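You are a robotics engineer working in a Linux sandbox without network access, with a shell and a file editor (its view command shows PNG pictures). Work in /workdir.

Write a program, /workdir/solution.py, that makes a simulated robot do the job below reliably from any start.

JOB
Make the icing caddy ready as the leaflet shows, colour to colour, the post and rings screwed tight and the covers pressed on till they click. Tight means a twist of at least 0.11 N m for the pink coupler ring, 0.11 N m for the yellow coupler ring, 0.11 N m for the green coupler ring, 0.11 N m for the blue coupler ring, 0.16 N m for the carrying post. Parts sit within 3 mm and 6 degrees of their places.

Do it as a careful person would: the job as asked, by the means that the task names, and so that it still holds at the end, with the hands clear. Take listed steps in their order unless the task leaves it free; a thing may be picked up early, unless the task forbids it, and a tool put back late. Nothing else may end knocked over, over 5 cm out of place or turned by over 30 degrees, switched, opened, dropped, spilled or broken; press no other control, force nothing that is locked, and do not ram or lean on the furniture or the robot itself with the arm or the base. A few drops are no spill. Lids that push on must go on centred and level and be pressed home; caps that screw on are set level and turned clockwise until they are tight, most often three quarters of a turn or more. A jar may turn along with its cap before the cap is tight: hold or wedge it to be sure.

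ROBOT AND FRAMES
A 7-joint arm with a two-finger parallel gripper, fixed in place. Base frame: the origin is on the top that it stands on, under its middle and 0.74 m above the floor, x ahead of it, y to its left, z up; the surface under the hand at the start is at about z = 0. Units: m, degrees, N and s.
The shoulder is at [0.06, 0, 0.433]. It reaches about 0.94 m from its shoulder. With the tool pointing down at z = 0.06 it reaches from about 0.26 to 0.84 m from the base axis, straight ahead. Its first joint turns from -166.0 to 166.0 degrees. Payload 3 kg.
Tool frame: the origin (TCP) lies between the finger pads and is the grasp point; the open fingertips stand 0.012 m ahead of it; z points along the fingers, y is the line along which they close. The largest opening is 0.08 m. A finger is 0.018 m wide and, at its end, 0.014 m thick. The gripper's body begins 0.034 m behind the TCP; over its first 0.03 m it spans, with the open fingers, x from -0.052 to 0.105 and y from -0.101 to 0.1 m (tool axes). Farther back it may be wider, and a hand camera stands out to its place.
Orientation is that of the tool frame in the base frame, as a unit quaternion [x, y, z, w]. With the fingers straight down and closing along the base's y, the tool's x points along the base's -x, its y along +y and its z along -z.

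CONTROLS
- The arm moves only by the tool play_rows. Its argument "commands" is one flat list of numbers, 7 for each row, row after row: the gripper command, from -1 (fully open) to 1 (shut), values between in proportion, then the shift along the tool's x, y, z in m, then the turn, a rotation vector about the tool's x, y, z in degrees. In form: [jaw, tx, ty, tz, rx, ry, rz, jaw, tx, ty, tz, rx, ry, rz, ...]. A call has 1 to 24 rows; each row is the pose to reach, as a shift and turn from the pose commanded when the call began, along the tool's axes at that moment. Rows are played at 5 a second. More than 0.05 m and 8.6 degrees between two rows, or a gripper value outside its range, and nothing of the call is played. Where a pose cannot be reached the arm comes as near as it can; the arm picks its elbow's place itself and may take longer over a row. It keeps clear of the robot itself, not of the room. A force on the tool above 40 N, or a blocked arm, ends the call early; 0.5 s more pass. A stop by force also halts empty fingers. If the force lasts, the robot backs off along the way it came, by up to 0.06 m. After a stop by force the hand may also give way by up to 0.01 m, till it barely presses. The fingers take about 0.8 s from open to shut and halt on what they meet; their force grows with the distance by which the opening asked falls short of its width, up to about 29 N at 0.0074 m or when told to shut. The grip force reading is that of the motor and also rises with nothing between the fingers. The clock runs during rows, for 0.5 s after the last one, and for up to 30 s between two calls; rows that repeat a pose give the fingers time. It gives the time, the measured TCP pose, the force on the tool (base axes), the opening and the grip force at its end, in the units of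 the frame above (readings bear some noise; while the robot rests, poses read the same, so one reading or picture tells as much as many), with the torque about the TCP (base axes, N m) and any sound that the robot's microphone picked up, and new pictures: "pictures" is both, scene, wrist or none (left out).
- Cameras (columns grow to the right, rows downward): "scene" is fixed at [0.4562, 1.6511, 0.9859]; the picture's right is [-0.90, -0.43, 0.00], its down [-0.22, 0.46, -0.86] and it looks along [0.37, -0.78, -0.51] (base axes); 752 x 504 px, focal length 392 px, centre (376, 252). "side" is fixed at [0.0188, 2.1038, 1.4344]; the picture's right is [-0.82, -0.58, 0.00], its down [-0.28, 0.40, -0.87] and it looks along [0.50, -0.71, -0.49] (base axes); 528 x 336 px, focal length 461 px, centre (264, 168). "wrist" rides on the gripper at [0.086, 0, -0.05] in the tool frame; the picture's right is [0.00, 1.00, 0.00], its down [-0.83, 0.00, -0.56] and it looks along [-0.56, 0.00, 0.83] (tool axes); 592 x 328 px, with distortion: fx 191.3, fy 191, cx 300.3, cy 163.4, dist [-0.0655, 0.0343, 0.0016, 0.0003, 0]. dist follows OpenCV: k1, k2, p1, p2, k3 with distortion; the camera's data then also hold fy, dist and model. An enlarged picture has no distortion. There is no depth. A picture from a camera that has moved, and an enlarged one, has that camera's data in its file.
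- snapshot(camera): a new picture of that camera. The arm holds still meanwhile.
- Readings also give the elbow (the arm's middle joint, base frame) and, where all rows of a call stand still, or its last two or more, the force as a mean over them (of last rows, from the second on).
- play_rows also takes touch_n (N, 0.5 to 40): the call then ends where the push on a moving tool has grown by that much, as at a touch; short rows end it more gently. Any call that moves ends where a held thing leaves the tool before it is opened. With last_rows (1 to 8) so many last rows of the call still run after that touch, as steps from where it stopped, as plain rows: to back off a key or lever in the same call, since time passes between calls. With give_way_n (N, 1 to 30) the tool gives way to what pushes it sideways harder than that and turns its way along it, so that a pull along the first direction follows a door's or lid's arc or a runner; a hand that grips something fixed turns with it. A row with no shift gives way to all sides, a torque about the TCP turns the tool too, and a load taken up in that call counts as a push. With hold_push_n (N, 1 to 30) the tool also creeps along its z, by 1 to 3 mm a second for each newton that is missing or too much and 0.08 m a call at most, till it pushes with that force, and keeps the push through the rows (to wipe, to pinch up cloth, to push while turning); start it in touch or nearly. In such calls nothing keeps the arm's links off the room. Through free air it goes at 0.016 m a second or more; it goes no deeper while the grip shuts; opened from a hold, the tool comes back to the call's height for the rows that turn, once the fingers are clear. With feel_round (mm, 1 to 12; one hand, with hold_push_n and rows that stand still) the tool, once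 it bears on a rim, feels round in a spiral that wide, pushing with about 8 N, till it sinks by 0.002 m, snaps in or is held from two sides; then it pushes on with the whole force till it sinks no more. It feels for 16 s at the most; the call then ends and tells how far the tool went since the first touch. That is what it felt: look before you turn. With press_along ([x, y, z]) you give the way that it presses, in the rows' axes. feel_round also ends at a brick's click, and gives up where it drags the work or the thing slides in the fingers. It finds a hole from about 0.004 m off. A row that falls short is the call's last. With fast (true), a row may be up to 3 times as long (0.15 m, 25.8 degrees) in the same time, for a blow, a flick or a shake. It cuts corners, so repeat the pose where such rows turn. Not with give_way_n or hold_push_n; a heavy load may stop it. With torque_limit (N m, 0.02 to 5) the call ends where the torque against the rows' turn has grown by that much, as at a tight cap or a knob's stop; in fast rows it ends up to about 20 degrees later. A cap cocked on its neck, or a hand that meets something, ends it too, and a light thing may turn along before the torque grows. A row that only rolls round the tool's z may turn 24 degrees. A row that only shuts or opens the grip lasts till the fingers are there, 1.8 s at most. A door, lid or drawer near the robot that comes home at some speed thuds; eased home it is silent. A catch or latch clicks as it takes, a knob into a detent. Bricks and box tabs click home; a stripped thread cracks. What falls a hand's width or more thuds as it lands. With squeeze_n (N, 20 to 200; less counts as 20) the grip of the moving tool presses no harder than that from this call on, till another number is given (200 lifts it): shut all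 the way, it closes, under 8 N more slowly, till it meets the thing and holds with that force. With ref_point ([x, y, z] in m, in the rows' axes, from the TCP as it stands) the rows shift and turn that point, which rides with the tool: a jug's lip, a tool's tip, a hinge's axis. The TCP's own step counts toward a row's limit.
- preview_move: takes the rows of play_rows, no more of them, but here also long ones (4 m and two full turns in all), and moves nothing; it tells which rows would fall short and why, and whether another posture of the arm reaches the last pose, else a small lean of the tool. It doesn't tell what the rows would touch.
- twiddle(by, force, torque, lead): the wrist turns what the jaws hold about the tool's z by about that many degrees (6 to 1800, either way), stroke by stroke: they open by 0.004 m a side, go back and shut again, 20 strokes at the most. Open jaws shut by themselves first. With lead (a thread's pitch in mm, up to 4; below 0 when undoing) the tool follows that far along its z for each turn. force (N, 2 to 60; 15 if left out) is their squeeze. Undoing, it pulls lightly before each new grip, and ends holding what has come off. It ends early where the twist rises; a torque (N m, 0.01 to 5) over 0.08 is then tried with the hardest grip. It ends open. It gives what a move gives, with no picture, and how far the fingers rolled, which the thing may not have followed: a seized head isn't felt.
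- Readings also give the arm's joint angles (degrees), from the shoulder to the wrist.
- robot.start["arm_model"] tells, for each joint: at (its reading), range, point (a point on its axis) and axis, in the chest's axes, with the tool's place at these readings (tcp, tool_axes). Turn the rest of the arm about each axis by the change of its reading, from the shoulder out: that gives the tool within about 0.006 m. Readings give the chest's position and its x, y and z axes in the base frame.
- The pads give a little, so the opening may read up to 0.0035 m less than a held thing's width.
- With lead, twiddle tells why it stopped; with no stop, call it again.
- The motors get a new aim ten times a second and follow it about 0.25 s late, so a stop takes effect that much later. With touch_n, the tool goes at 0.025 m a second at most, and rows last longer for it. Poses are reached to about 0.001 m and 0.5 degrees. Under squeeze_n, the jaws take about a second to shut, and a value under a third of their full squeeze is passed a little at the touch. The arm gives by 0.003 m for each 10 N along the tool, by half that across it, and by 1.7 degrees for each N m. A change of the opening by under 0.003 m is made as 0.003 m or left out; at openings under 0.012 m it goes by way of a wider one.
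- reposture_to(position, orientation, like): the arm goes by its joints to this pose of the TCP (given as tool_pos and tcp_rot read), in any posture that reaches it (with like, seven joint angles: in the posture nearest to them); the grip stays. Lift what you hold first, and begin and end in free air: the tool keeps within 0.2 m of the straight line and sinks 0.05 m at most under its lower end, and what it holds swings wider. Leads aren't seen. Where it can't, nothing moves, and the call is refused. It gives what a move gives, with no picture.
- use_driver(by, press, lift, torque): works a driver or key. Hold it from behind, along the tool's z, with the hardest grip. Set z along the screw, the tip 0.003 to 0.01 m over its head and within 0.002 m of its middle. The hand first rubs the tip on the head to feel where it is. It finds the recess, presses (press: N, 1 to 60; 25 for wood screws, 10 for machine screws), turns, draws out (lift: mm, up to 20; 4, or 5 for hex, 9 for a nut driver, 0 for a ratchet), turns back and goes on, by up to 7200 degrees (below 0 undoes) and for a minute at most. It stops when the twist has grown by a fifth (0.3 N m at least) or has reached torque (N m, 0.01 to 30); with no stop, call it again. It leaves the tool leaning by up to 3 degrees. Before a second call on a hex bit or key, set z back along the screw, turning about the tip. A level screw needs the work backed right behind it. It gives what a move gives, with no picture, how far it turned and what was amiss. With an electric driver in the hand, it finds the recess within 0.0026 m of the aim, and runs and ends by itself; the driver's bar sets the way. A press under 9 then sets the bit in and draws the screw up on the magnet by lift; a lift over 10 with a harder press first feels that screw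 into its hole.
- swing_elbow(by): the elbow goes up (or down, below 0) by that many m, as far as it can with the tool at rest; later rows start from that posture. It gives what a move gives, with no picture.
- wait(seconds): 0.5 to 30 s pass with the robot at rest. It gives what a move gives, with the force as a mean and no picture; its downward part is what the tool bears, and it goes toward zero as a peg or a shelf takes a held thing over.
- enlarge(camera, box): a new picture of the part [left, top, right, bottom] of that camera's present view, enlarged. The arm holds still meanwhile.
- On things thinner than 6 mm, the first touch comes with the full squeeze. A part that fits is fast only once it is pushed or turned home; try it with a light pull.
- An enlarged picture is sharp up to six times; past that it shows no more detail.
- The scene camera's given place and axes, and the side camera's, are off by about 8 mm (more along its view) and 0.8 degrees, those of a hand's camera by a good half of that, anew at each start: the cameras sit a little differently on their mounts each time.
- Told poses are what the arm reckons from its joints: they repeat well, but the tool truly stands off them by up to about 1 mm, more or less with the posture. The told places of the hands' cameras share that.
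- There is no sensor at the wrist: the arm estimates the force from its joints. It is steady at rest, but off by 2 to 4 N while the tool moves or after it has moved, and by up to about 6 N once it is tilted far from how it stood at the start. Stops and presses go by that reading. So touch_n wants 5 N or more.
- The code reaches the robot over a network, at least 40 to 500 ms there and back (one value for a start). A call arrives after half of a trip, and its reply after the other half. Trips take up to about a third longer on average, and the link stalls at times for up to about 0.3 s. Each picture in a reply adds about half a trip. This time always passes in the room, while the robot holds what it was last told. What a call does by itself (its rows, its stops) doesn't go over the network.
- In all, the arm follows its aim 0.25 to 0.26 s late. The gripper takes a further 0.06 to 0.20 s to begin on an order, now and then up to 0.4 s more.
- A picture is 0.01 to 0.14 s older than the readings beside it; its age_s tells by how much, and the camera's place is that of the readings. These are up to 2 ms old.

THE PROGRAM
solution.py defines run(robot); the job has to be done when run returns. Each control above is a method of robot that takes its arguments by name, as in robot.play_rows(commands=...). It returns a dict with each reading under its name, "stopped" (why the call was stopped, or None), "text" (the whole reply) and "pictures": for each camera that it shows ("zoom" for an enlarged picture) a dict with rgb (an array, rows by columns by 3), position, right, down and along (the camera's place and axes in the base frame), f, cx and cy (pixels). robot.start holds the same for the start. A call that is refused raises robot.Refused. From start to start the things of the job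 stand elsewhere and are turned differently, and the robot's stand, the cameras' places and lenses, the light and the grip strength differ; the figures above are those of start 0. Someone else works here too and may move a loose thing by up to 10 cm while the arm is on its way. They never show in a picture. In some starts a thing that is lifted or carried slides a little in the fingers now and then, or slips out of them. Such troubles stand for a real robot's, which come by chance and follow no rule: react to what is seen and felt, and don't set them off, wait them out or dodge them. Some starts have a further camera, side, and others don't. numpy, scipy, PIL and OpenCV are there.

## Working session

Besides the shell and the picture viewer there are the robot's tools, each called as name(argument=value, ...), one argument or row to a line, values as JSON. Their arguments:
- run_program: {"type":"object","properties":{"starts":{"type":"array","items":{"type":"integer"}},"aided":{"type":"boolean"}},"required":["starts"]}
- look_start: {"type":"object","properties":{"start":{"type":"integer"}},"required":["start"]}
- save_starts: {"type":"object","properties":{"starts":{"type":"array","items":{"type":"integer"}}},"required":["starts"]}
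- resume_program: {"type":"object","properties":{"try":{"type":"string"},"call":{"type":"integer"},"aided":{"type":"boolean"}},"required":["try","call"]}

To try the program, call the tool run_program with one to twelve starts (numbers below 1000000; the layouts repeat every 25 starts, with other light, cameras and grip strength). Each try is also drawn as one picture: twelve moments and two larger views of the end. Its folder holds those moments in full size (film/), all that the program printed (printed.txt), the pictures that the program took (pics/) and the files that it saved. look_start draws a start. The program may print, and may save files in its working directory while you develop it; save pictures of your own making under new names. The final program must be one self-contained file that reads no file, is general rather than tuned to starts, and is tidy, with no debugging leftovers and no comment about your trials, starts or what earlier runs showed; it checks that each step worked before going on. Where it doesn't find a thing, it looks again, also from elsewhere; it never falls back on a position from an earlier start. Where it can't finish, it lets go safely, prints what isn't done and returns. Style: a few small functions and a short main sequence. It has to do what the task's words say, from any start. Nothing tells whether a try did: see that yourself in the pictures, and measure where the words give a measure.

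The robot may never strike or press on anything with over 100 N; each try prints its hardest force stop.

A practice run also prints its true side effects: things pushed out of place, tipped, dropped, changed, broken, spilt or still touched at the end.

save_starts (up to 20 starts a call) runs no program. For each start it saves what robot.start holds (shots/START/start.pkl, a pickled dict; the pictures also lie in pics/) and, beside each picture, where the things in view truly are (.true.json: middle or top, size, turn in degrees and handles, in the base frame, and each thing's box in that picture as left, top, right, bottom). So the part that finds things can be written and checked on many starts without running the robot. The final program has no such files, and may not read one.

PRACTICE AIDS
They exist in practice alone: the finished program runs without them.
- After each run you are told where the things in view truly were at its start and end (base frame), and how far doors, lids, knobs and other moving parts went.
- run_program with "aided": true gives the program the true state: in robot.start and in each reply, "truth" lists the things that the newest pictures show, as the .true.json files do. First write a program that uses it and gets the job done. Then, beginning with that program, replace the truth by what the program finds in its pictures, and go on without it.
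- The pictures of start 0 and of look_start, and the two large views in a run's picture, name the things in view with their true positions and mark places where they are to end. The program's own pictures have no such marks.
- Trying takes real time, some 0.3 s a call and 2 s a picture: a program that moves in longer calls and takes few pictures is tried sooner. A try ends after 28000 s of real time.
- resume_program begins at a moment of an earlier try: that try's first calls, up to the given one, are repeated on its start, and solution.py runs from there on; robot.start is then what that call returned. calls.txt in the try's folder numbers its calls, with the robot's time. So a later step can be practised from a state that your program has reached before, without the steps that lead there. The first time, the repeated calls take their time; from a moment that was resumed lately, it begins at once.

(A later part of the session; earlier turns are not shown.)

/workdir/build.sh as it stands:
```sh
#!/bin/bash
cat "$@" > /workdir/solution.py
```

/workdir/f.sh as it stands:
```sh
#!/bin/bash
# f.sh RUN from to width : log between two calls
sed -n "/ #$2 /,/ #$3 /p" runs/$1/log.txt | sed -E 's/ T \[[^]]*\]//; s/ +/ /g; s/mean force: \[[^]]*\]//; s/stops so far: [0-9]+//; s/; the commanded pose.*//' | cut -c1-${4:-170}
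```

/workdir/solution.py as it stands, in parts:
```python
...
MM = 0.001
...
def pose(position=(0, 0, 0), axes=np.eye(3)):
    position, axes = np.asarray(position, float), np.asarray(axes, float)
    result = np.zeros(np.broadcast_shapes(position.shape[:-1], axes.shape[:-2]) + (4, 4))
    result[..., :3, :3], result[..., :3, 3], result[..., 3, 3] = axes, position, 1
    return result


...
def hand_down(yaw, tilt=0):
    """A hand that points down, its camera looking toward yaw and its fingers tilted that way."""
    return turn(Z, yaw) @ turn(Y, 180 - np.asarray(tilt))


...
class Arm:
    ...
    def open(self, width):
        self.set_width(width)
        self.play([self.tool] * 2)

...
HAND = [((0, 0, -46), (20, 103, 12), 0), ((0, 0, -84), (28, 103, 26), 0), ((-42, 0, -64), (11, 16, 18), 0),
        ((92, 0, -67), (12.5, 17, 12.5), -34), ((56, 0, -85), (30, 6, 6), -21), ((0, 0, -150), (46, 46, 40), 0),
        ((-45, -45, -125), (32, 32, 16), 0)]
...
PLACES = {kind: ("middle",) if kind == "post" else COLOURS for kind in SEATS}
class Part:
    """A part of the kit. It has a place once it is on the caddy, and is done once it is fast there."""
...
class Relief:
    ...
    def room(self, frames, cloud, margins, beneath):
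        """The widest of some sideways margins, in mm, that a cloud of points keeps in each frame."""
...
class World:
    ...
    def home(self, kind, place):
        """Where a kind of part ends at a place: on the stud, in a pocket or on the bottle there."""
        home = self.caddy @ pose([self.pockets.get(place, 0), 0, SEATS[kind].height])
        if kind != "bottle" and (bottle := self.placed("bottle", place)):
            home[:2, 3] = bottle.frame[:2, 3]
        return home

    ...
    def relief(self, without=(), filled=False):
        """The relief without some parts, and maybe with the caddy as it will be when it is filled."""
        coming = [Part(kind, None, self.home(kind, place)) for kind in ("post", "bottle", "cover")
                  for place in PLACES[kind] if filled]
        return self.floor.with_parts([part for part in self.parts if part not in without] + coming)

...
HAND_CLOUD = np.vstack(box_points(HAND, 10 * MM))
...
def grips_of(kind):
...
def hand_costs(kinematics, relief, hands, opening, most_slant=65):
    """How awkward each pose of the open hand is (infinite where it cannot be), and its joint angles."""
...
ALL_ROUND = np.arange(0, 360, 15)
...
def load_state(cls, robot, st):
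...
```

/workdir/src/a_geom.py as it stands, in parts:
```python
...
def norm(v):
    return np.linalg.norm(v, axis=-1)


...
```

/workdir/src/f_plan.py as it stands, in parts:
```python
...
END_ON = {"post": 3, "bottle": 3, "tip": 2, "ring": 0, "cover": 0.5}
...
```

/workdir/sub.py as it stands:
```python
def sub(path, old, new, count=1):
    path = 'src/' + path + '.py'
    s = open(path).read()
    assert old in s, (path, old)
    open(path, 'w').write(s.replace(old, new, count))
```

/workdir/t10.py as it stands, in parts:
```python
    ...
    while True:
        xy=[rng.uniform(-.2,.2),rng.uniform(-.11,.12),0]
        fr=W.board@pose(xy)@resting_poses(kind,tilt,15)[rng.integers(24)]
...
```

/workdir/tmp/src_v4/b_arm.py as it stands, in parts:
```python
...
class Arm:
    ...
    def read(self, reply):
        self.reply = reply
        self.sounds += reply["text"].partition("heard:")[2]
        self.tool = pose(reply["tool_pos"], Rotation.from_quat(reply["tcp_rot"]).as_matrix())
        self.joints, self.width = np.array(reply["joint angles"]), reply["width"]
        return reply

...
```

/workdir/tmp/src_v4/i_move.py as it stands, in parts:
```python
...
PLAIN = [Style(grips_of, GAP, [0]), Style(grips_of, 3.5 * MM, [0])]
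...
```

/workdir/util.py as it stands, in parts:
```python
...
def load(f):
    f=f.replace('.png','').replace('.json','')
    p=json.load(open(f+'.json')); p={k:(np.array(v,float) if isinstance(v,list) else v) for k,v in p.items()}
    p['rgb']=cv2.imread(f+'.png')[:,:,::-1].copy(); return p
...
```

```bash
cd /workdir; cat > tmp/x.py <<'EOF'
import sys; sys.path.insert(0,'.')
import pickle,solution
from solution import *
solution.dbg=print
cell=load_state(Cell,None,pickle.load(open('tmp/st9.pkl','rb'))); W=cell.world; K=cell.arm.kinematics
print(sorted({(g.tilt,round(g.frame[2,3]*1e3)) for g in grips_of('ring') if abs(g.tilt)>160}))
W.parts=[]
for k in ('post','bottle','tip'):
    for pl in PLACES[k]:
        p=Part(k,None,W.home(k,pl)); p.place=pl; W.parts.append(p)
rel=W.relief()
for xy in ((.04,-.102),(0.01,-.083),(0,.063),(.04,.088)):
  for z in (27,32):
    o=[]
    for tilt in (0,15,-15,30,-30,45,-45):
        H=W.board@pose([*xy,z*MM])@hand_down(ALL_ROUND,tilt)
        c,j=hand_costs(K,rel,H,.047); b=rel.room(H,HAND_CLOUD,(5,),4*MM)>0
        o.append(f"{tilt}:{b.sum()}/{np.isfinite(c).sum()}")
    print(xy,z,*o)
print(HAND)
EOF
python3 tmp/x.py | cut -c1-900
```

```text
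[(np.float64(-172.5), 6), (np.float64(-165.0), 6), (np.float64(165.0), 6), (np.float64(172.5), 6), (np.float64(180.0), 6)]
(0.04, -0.102) 27 0:4/3 15:7/0 -15:4/0 30:5/0 -30:5/0 45:0/0 -45:5/0
(0.04, -0.102) 32 0:4/4 15:7/5 -15:5/4 30:8/6 -30:8/6 45:0/0 -45:5/2
(0.01, -0.083) 27 0:1/1 15:3/0 -15:0/0 30:5/0 -30:5/0 45:0/0 -45:5/0
(0.01, -0.083) 32 0:1/1 15:4/3 -15:0/0 30:5/3 -30:5/3 45:0/0 -45:5/2
(0, 0.063) 27 0:0/0 15:0/0 -15:0/0 30:0/0 -30:0/0 45:0/0 -45:0/0
(0, 0.063) 32 0:0/0 15:0/0 -15:0/0 30:0/0 -30:0/0 45:0/0 -45:0/0
(0.04, 0.088) 27 0:0/0 15:0/0 -15:0/0 30:0/0 -30:0/0 45:0/0 -45:0/0
(0.04, 0.088) 32 0:0/0 15:0/0 -15:0/0 30:0/0 -30:1/0 45:0/0 -45:0/0
[((0, 0, -46), (20, 103, 12), 0), ((0, 0, -84), (28, 103, 26), 0), ((-42, 0, -64), (11, 16, 18), 0), ((92, 0, -67), (12.5, 17, 12.5), -34), ((56, 0, -85), (30, 6, 6), -21), ((0, 0, -150), (46, 46, 40), 0), ((-45, -45, -125), (32, 32, 16), 0)]
```

```bash
cd /workdir; cat > tmp/ed.py <<'EOF'
from sub import sub
sub('f_plan','''        higher = (2, 4, 6) if not back and low < 0.01 and abs(tilt) < 55 else ()
        for index in bearing.argmax() + np.array([0, *higher]):
            if index < len(heights) and bearing[index] > 5 * MM and (tilt or not back):''','''        upward = 0 if back else int(low < 0.01 and abs(tilt) < 55) - int(high > shape.length - 3 * MM and abs(tilt) > 125)
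        for index in np.unique(bearing.argmax() + upward * np.array([0, 2, 4, 6])):
            if 0 <= index < len(heights) and bearing[index] > 5 * MM and (tilt % 180 or not back):''')
sub('i_move','''        exact = (plan_standing, 4), (plan_laying, 5 if part.kind == "cover" else 9)
        for planner, toll in exact if style in PLAIN else [(plan_shifting, 0)]:
''','''        exact = [(plan_standing, 4), (plan_laying, 5 if part.kind == "cover" else 9)]
        for planner, toll in exact * (style in PLAIN) + [(plan_shifting, 20)]:
''')
EOF
python3 tmp/ed.py; ./build.sh src/[a-z]_*.py dev.py
python3 - <<'EOF'
s=open('/workdir/t10.py').read()
s=s.replace("xy=[rng.uniform(-.2,.2),rng.uniform(-.11,.12),0]","xy=[rng.uniform(-.45,.45),rng.uniform(-.23,.15),0] if os.environ.get('WIDE') else [rng.uniform(-.2,.2),rng.uniform(-.11,.12),0]")
s=s.replace("""out.append(f"{kind}{tilt}@{xy[0]:.2f},{xy[1]:.3f}\"""","""out.append(f"{kind}{tilt}@{xy[0]:.2f},{xy[1]:.2f}r{norm(p.middle):.2f}\"""")
open('/workdir/t10.py','w').write(s)
EOF
(timeout 500 python3 t10.py 45 tmp/st{1,9,6}.pkl > tmp/o1 2>&1 & WIDE=1 K=tip,ring,cover,bottle timeout 500 python3 t10.py 80 tmp/st{3,6,7}.pkl > tmp/o2 2>&1; wait); cut -c1-500 tmp/o1 tmp/o2
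```

```text
tmp/st1.pkl robot [0.22 0.55] 2 of 45 ['tip107@0.10,-0.01r0.57', 'ring180@-0.05,0.06r0.56'] 38s
tmp/st9.pkl robot [0.22 0.55] 6 of 45 ['cover90@-0.07,0.07r0.56', 'tip107@0.00,0.06r0.53', 'tip107@0.19,0.03r0.52', 'tip107@0.10,-0.01r0.57', 'ring180@-0.05,0.06r0.56', 'cover90@0.04,0.09r0.49'] 33s
tmp/st6.pkl robot [0.37 0.5 ] 5 of 45 ['tip107@0.00,0.06r0.57', 'cover90@0.05,0.08r0.53', 'tip107@0.10,-0.01r0.57', 'ring180@-0.05,0.06r0.60', 'cover90@0.04,0.09r0.52'] 29s
tmp/st3.pkl robot [-0.04  0.55] 0 of 80 [] 67s
tmp/st6.pkl robot [0.37 0.5 ] 9 of 80 ['bottle90@-0.44,0.02r0.94', 'ring0@0.13,0.08r0.49', 'tip107@-0.38,-0.04r0.92', 'ring0@-0.43,-0.20r1.06', 'ring180@-0.30,-0.22r0.98', 'tip107@0.06,0.10r0.50', 'ring0@-0.36,-0.08r0.93', 'bottle90@-0.37,-0.11r0.96', 'cover90@-0.33,-0.11r0.92'] 85s
tmp/st7.pkl robot [0.27 0.55] 2 of 80 ['ring0@-0.43,-0.20r1.02', 'ring180@-0.30,-0.22r0.96'] 77s
```

```bash
cd /workdir
(timeout 550 python3 t4.py tmp/st{1,2,3,6}.pkl > tmp/o1 2>&1 & timeout 550 python3 t4.py tmp/st{5,8,9,10,12}.pkl > tmp/o2 2>&1; wait); cut -c1-110 tmp/o1 tmp/o2 | awk '/STUCK|all placed|Error/ || $0 ~ /cost +(9|1[0-9])\./'
```

```text
  post          r0.86 lean  88 -> None   cost  9.6 tilt  105 w 32/44 pick lean 22 put lean 17/ 88 5.7s
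  all placed in 23 moves
  pink cover    r0.82 lean  90 -> pink   cost  9.0 tilt   60 w 28/40 pick lean 30 put lean 60/  0 0.9s
  all placed in 19 moves
  green cover   r0.77 lean  90 -> None   cost  9.5 tilt  -67 w 28/40 pick lean 27 put lean 22/ 90 0.5s
  all placed in 23 moves
  post          r0.78 lean  88 -> None   cost 10.2 tilt   82 w 32/44 pick lean 16 put lean  6/ 88 4.4s
  all placed in 19 moves
  all placed in 22 moves
  all placed in 18 moves
  blue bottle   r0.92 lean  90 -> None   cost 10.4 tilt -127 w 44/55 pick lean 38 put lean 38/ 90 0.7s
  all placed in 20 moves
  all placed in 18 moves
  all placed in 20 moves
```

run_program(
  starts=[6,2,11,12],
)

```text
start 6: the program ran to its end; ended at 1232 s after 517 calls; force stops 0; side effects: none; picture: runs/025_start6/film.png
truly, at the start (base frame, m): pink icing bottle middle [0.712, 0.58, 0.065], turned 28.0 degrees; star piping tip middle [0.2, 0.683, 0.032], turned 121.0 degrees; yellow icing bottle middle [0.776, 0.302, 0.022], turned -82.0 degrees; star piping tip middle [0.752, 0.492, 0.032], turned -102.0 degrees; green icing bottle middle [0.685, 0.393, 0.065], turned 0.0 degrees; star piping tip middle [0.124, 0.635, 0.032], turned 73.0 degrees; blue icing bottle middle [0.679, 0.483, 0.065], turned -132.0 degrees; star piping tip middle [0.424, 0.398, 0.032], turned -18.0 degrees; pink coupler ring middle [-0.008, 0.495, 0.023], turned -72.0 degrees; pink tip cover middle [0.003, 0.557, 0.028], turned 73.0 degrees; yellow coupler ring middle [0.009, 0.695, 0.017], turned 139.0 degrees; yellow tip cover middle [0.103, 0.582, 0.028], turned -107.0 degrees; green coupler ring middle [0.28, 0.658, 0.023], turned 164.0 degrees; green tip cover middle [0.292, 0.431,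 0.028], turned -44.0 degrees; blue coupler ring middle [0.094, 0.467, 0.023], turned -86.0 degrees; blue tip cover middle [0.38, 0.667, 0.028], turned -66.0 degrees
truly, at the end (base frame, m): pink icing bottle middle [0.504, 0.499, 0.075], turned 89.0 degrees; yellow icing bottle middle [0.423, 0.499, 0.075], turned -2.0 degrees; green icing bottle middle [0.307, 0.499, 0.075], turned -2.0 degrees; blue icing bottle middle [0.228, 0.499, 0.075], turned 90.0 degrees; pink coupler ring middle [0.504, 0.499, 0.113], turned 108.0 degrees; pink tip cover middle [0.504, 0.499, 0.139], turned -63.0 degrees; yellow coupler ring middle [0.423, 0.499, 0.113], turned -91.0 degrees; yellow tip cover middle [0.423, 0.499, 0.139], turned -59.0 degrees; green coupler ring middle [0.307, 0.499, 0.113], turned 101.0 degrees; green tip cover middle [0.307, 0.499, 0.139], turned -168.0 degrees; blue coupler ring middle [0.228, 0.499, 0.113], turned 84.0 degrees; blue tip cover middle [0.228, 0.499, 0.139], turned -148.0 degrees; carrying post middle [0.365, 0.499, 0.11], turned -55.0 degrees; icing caddy leaflet middle [0.358, 0.252, 0.133], turned 174.0 degrees; icing caddy middle [0.365, 0.505, 0.038], turned -180.0 degrees; icing work board middle [0.365, 0.535, 0.013], turned -180.0 degrees
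Trouble: things lie otherwise than was planned for
The caddy is ready.

start 2: the program ran to its end; ended at 186 s after 63 calls; force stops 0; side effects: none; picture: runs/025_start2/film.png
truly, at the start (base frame, m): pink icing bottle middle [0.569, 0.065, 0.065], turned 45.0 degrees; star piping tip middle [0.861, 0.168, 0.032], turned 144.0 degrees; yellow icing bottle middle [0.779, 0.184, 0.065], turned -152.0 degrees; star piping tip middle [0.741, 0.25, 0.032], turned -61.0 degrees; green icing bottle middle [0.787, -0.039, 0.065], turned 58.0 degrees; star piping tip middle [0.876, 0.053, 0.032], turned -179.0 degrees; blue icing bottle middle [0.689, -0.063, 0.065], turned -23.0 degrees; star piping tip middle [0.683, 0.237, 0.032], turned 46.0 degrees; pink coupler ring middle [0.516, 0.147, 0.023], turned 71.0 degrees; pink tip cover middle [0.739, 0.351, 0.014], turned 31.0 degrees; yellow coupler ring middle [0.284, 0.524, 0.023], turned 36.0 degrees; yellow tip cover middle [0.242, 0.439, 0.028], turned -145.0 degrees; green coupler ring middle [0.523, 0.438, 0.023], turned -72.0 degrees; green tip cover middle [0.513, 0.582, 0.014], turned 44.0 degrees; blue coupler ring middle [0.417, 0.619, 0.023], turned 152.0 degrees; blue tip cover middle [0.316, 0.561, 0.028], turned -140.0 degrees
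truly, at the end (base frame, m): pink icing bottle middle [0.569, 0.065, 0.065], turned 45.0 degrees; star piping tip middle [0.861, 0.168, 0.032], turned 144.0 degrees; yellow icing bottle middle [0.779, 0.184, 0.065], turned -152.0 degrees; star piping tip middle [0.741, 0.25, 0.032], turned -61.0 degrees; green icing bottle middle [0.787, -0.039, 0.065], turned 58.0 degrees; star piping tip middle [0.876, 0.053, 0.032], turned -179.0 degrees; blue icing bottle middle [0.689, -0.063, 0.065], turned -23.0 degrees; star piping tip middle [0.683, 0.237, 0.032], turned 46.0 degrees; pink coupler ring middle [0.516, 0.147, 0.023], turned 71.0 degrees; pink tip cover middle [0.739, 0.351, 0.014], turned 31.0 degrees; yellow coupler ring middle [0.284, 0.524, 0.023], turned 36.0 degrees; yellow tip cover middle [0.242, 0.439, 0.028], turned -145.0 degrees; green coupler ring middle [0.523, 0.438, 0.023], turned -72.0 degrees; green tip cover middle [0.513, 0.582, 0.014], turned 44.0 degrees; blue coupler ring middle [0.417, 0.619, 0.023], turned 152.0 degrees; blue tip cover middle [0.316, 0.561, 0.028], turned -140.0 degrees
Trouble: no post was found that the hand can take
Trouble: no post was found that the hand can take
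Trouble: no post was found that the hand can take
Trouble: no post was found that the hand can take
Not done: post (middle), bottle (pink), bottle (yellow), bottle (green), bottle (blue), tip (pink), tip (yellow), tip (green), tip (blue), ring (pink), ring (yellow), ring (green), ring (blue), cover (pink), cover (yellow), cover (green), cover (blue)

start 11: the program ran to its end; ended at 1403 s after 620 calls; force stops 1, the hardest at 50 N; side effects: none; picture: runs/025_start11/film.png
truly, at the start (base frame, m): pink icing bottle middle [0.707, 0.494, 0.065], turned -123.0 degrees; star piping tip middle [0.399, 0.45, 0.032], turned -40.0 degrees; yellow icing bottle middle [0.49, 0.267, 0.065], turned -57.0 degrees; star piping tip middle [0.627, 0.47, 0.032], turned 72.0 degrees; green icing bottle middle [0.862, 0.272, 0.022], turned -75.0 degrees; star piping tip middle [0.138, 0.461, 0.032], turned -71.0 degrees; blue icing bottle middle [0.613, 0.358, 0.065], turned -94.0 degrees; star piping tip middle [0.552, 0.518, 0.032], turned -87.0 degrees; pink coupler ring middle [-0.03, 0.482, 0.023], turned -33.0 degrees; pink tip cover middle [0.03, 0.513, 0.028], turned -140.0 degrees; yellow coupler ring middle [0.092, 0.263, 0.023], turned -92.0 degrees; yellow tip cover middle [0.092, 0.523, 0.027], turned 15.0 degrees; green coupler ring middle [0.337, 0.499, 0.023], turned -129.0 degrees; green tip cover middle [0.161, 0.271, 0.028], turned -138.0 degrees; blue coupler ring middle [0.237, 0.255, 0.023], turned 178.0 degrees; blue tip cover middle [0.399, 0.511, 0.028], turned -62.0 degrees
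truly, at the end (base frame, m): pink icing bottle middle [0.503, 0.349, 0.075], turned 0.0 degrees; yellow icing bottle middle [0.424, 0.349, 0.075], turned -2.0 degrees; green icing bottle middle [0.308, 0.348, 0.075], turned -90.0 degrees; blue icing bottle middle [0.228, 0.349, 0.075], turned 89.0 degrees; pink coupler ring middle [0.503, 0.349, 0.113], turned 138.0 degrees; pink tip cover middle [0.503, 0.349, 0.139], turned 10.0 degrees; yellow coupler ring middle [0.424, 0.349, 0.113], turned 178.0 degrees; yellow tip cover middle [0.424, 0.349, 0.139], turned -11.0 degrees; green coupler ring middle [0.308, 0.348, 0.113], turned -33.0 degrees; green tip cover middle [0.308, 0.348, 0.139], turned 124.0 degrees; blue coupler ring middle [0.228, 0.349, 0.113], turned -9.0 degrees; blue tip cover middle [0.228, 0.349, 0.139], turned -11.0 degrees; carrying post middle [0.366, 0.349, 0.11], turned 4.0 degrees; icing caddy middle [0.366, 0.355, 0.038], turned 180.0 degrees; icing caddy leaflet middle [0.423, 0.078, 0.133], turned -171.0 degrees; icing work board middle [0.365, 0.385, 0.013], turned 180.0 degrees
Trouble: the arm was stopped on its way (stopped in row 6: the arm was blocked (arm near the robot's body); the commanded pose is now the measured one)
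Trouble: the arm fell short of a pose (None)
Trouble: the arm fell short of a pose (None)
Trouble: things lie otherwise than was planned for
The caddy is ready.

start 12: the program ran to its end; ended at 1172 s after 526 calls; force stops 0; side effects: none; picture: runs/025_start12/film.png
truly, at the start (base frame, m): pink icing bottle middle [0.589, -0.006, 0.065], turned -108.0 degrees; yellow icing bottle middle [0.722, -0.171, 0.065], turned -58.0 degrees; star piping tip middle [0.737, 0.143, 0.032], turned -52.0 degrees; green icing bottle middle [0.711, 0.03, 0.065], turned 6.0 degrees; star piping tip middle [0.692, 0.27, 0.032], turned 60.0 degrees; blue icing bottle middle [0.443, 0.139, 0.065], turned 113.0 degrees; star piping tip middle [0.559, 0.273, 0.032], turned 146.0 degrees; pink coupler ring middle [0.369, 0.206, 0.023], turned 159.0 degrees; pink tip cover middle [0.539, 0.432, 0.028], turned 63.0 degrees; yellow coupler ring middle [0.265, 0.444, 0.023], turned 42.0 degrees; yellow tip cover middle [0.211, 0.471, 0.028], turned -87.0 degrees; green coupler ring middle [0.383, 0.532, 0.023], turned 76.0 degrees; green tip cover middle [0.601, 0.349, 0.028], turned 180.0 degrees; blue coupler ring middle [0.296, 0.322, 0.023], turned -177.0 degrees; blue tip cover middle [0.219, 0.343, 0.028], turned -146.0 degrees; carrying post middle [0.69, -0.051, 0.029], turned 169.0 degrees
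truly, at the end (base frame, m): pink icing bottle middle [0.604, 0.103, 0.075], turned -45.0 degrees; yellow icing bottle middle [0.547, 0.16, 0.075], turned -137.0 degrees; green icing bottle middle [0.465, 0.243, 0.075], turned 45.0 degrees; blue icing bottle middle [0.409, 0.299, 0.075], turned -45.0 degrees; pink coupler ring middle [0.604, 0.103, 0.113], turned 122.0 degrees; pink tip cover middle [0.604, 0.103, 0.139], turned 10.0 degrees; yellow coupler ring middle [0.547, 0.16, 0.113], turned 172.0 degrees; yellow tip cover middle [0.547, 0.16, 0.139], turned -82.0 degrees; green coupler ring middle [0.465, 0.243, 0.113], turned 40.0 degrees; green tip cover middle [0.465, 0.243, 0.139], turned 41.0 degrees; blue coupler ring middle [0.409, 0.299, 0.113], turned -175.0 degrees; blue tip cover middle [0.409, 0.299, 0.139], turned 65.0 degrees; carrying post middle [0.506, 0.201, 0.11], turned 5.0 degrees; icing caddy middle [0.51, 0.205, 0.038], turned 135.0 degrees; icing caddy leaflet middle [0.305, 0.015, 0.133], turned 133.0 degrees; icing work board middle [0.53, 0.226, 0.013], turned 135.0 degrees
Trouble: the tip is no longer where it was
The caddy is ready.
```

```bash
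cd /workdir; wc -l src/*.py; ls runs | tail
```

```text
  120 src/a_geom.py
  155 src/b_arm.py
  175 src/c_shapes.py
  264 src/d_view.py
  144 src/e_world.py
  110 src/f_plan.py
  181 src/g_find.py
  152 src/h_cell.py
  154 src/i_move.py
  132 src/j_hand.py
  187 src/k_seat.py
  100 src/l_main.py
 1874 total
022_start7
023_start4
023_start5
024_start1
024_start3
024_start6
025_start11
025_start12
025_start2
025_start6
```

```bash
cd /workdir; cat runs/025_start2/printed.txt | cut -c1-200 | tail -70; ls runs/025_start2
```

```text
Trouble: no post was found that the hand can take
Trouble: no post was found that the hand can take
Trouble: no post was found that the hand can take
Trouble: no post was found that the hand can take
Not done: post (middle), bottle (pink), bottle (yellow), bottle (green), bottle (blue), tip (pink), tip (yellow), tip (green), tip (blue), ring (pink), ring (yellow), ring (green), ring (blue), cover 
calls.txt
film
film.png
log.txt
pics
printed.txt
solution.py
state_0041.pkl
state_0048.pkl
state_0055.pkl
state_0062.pkl
```

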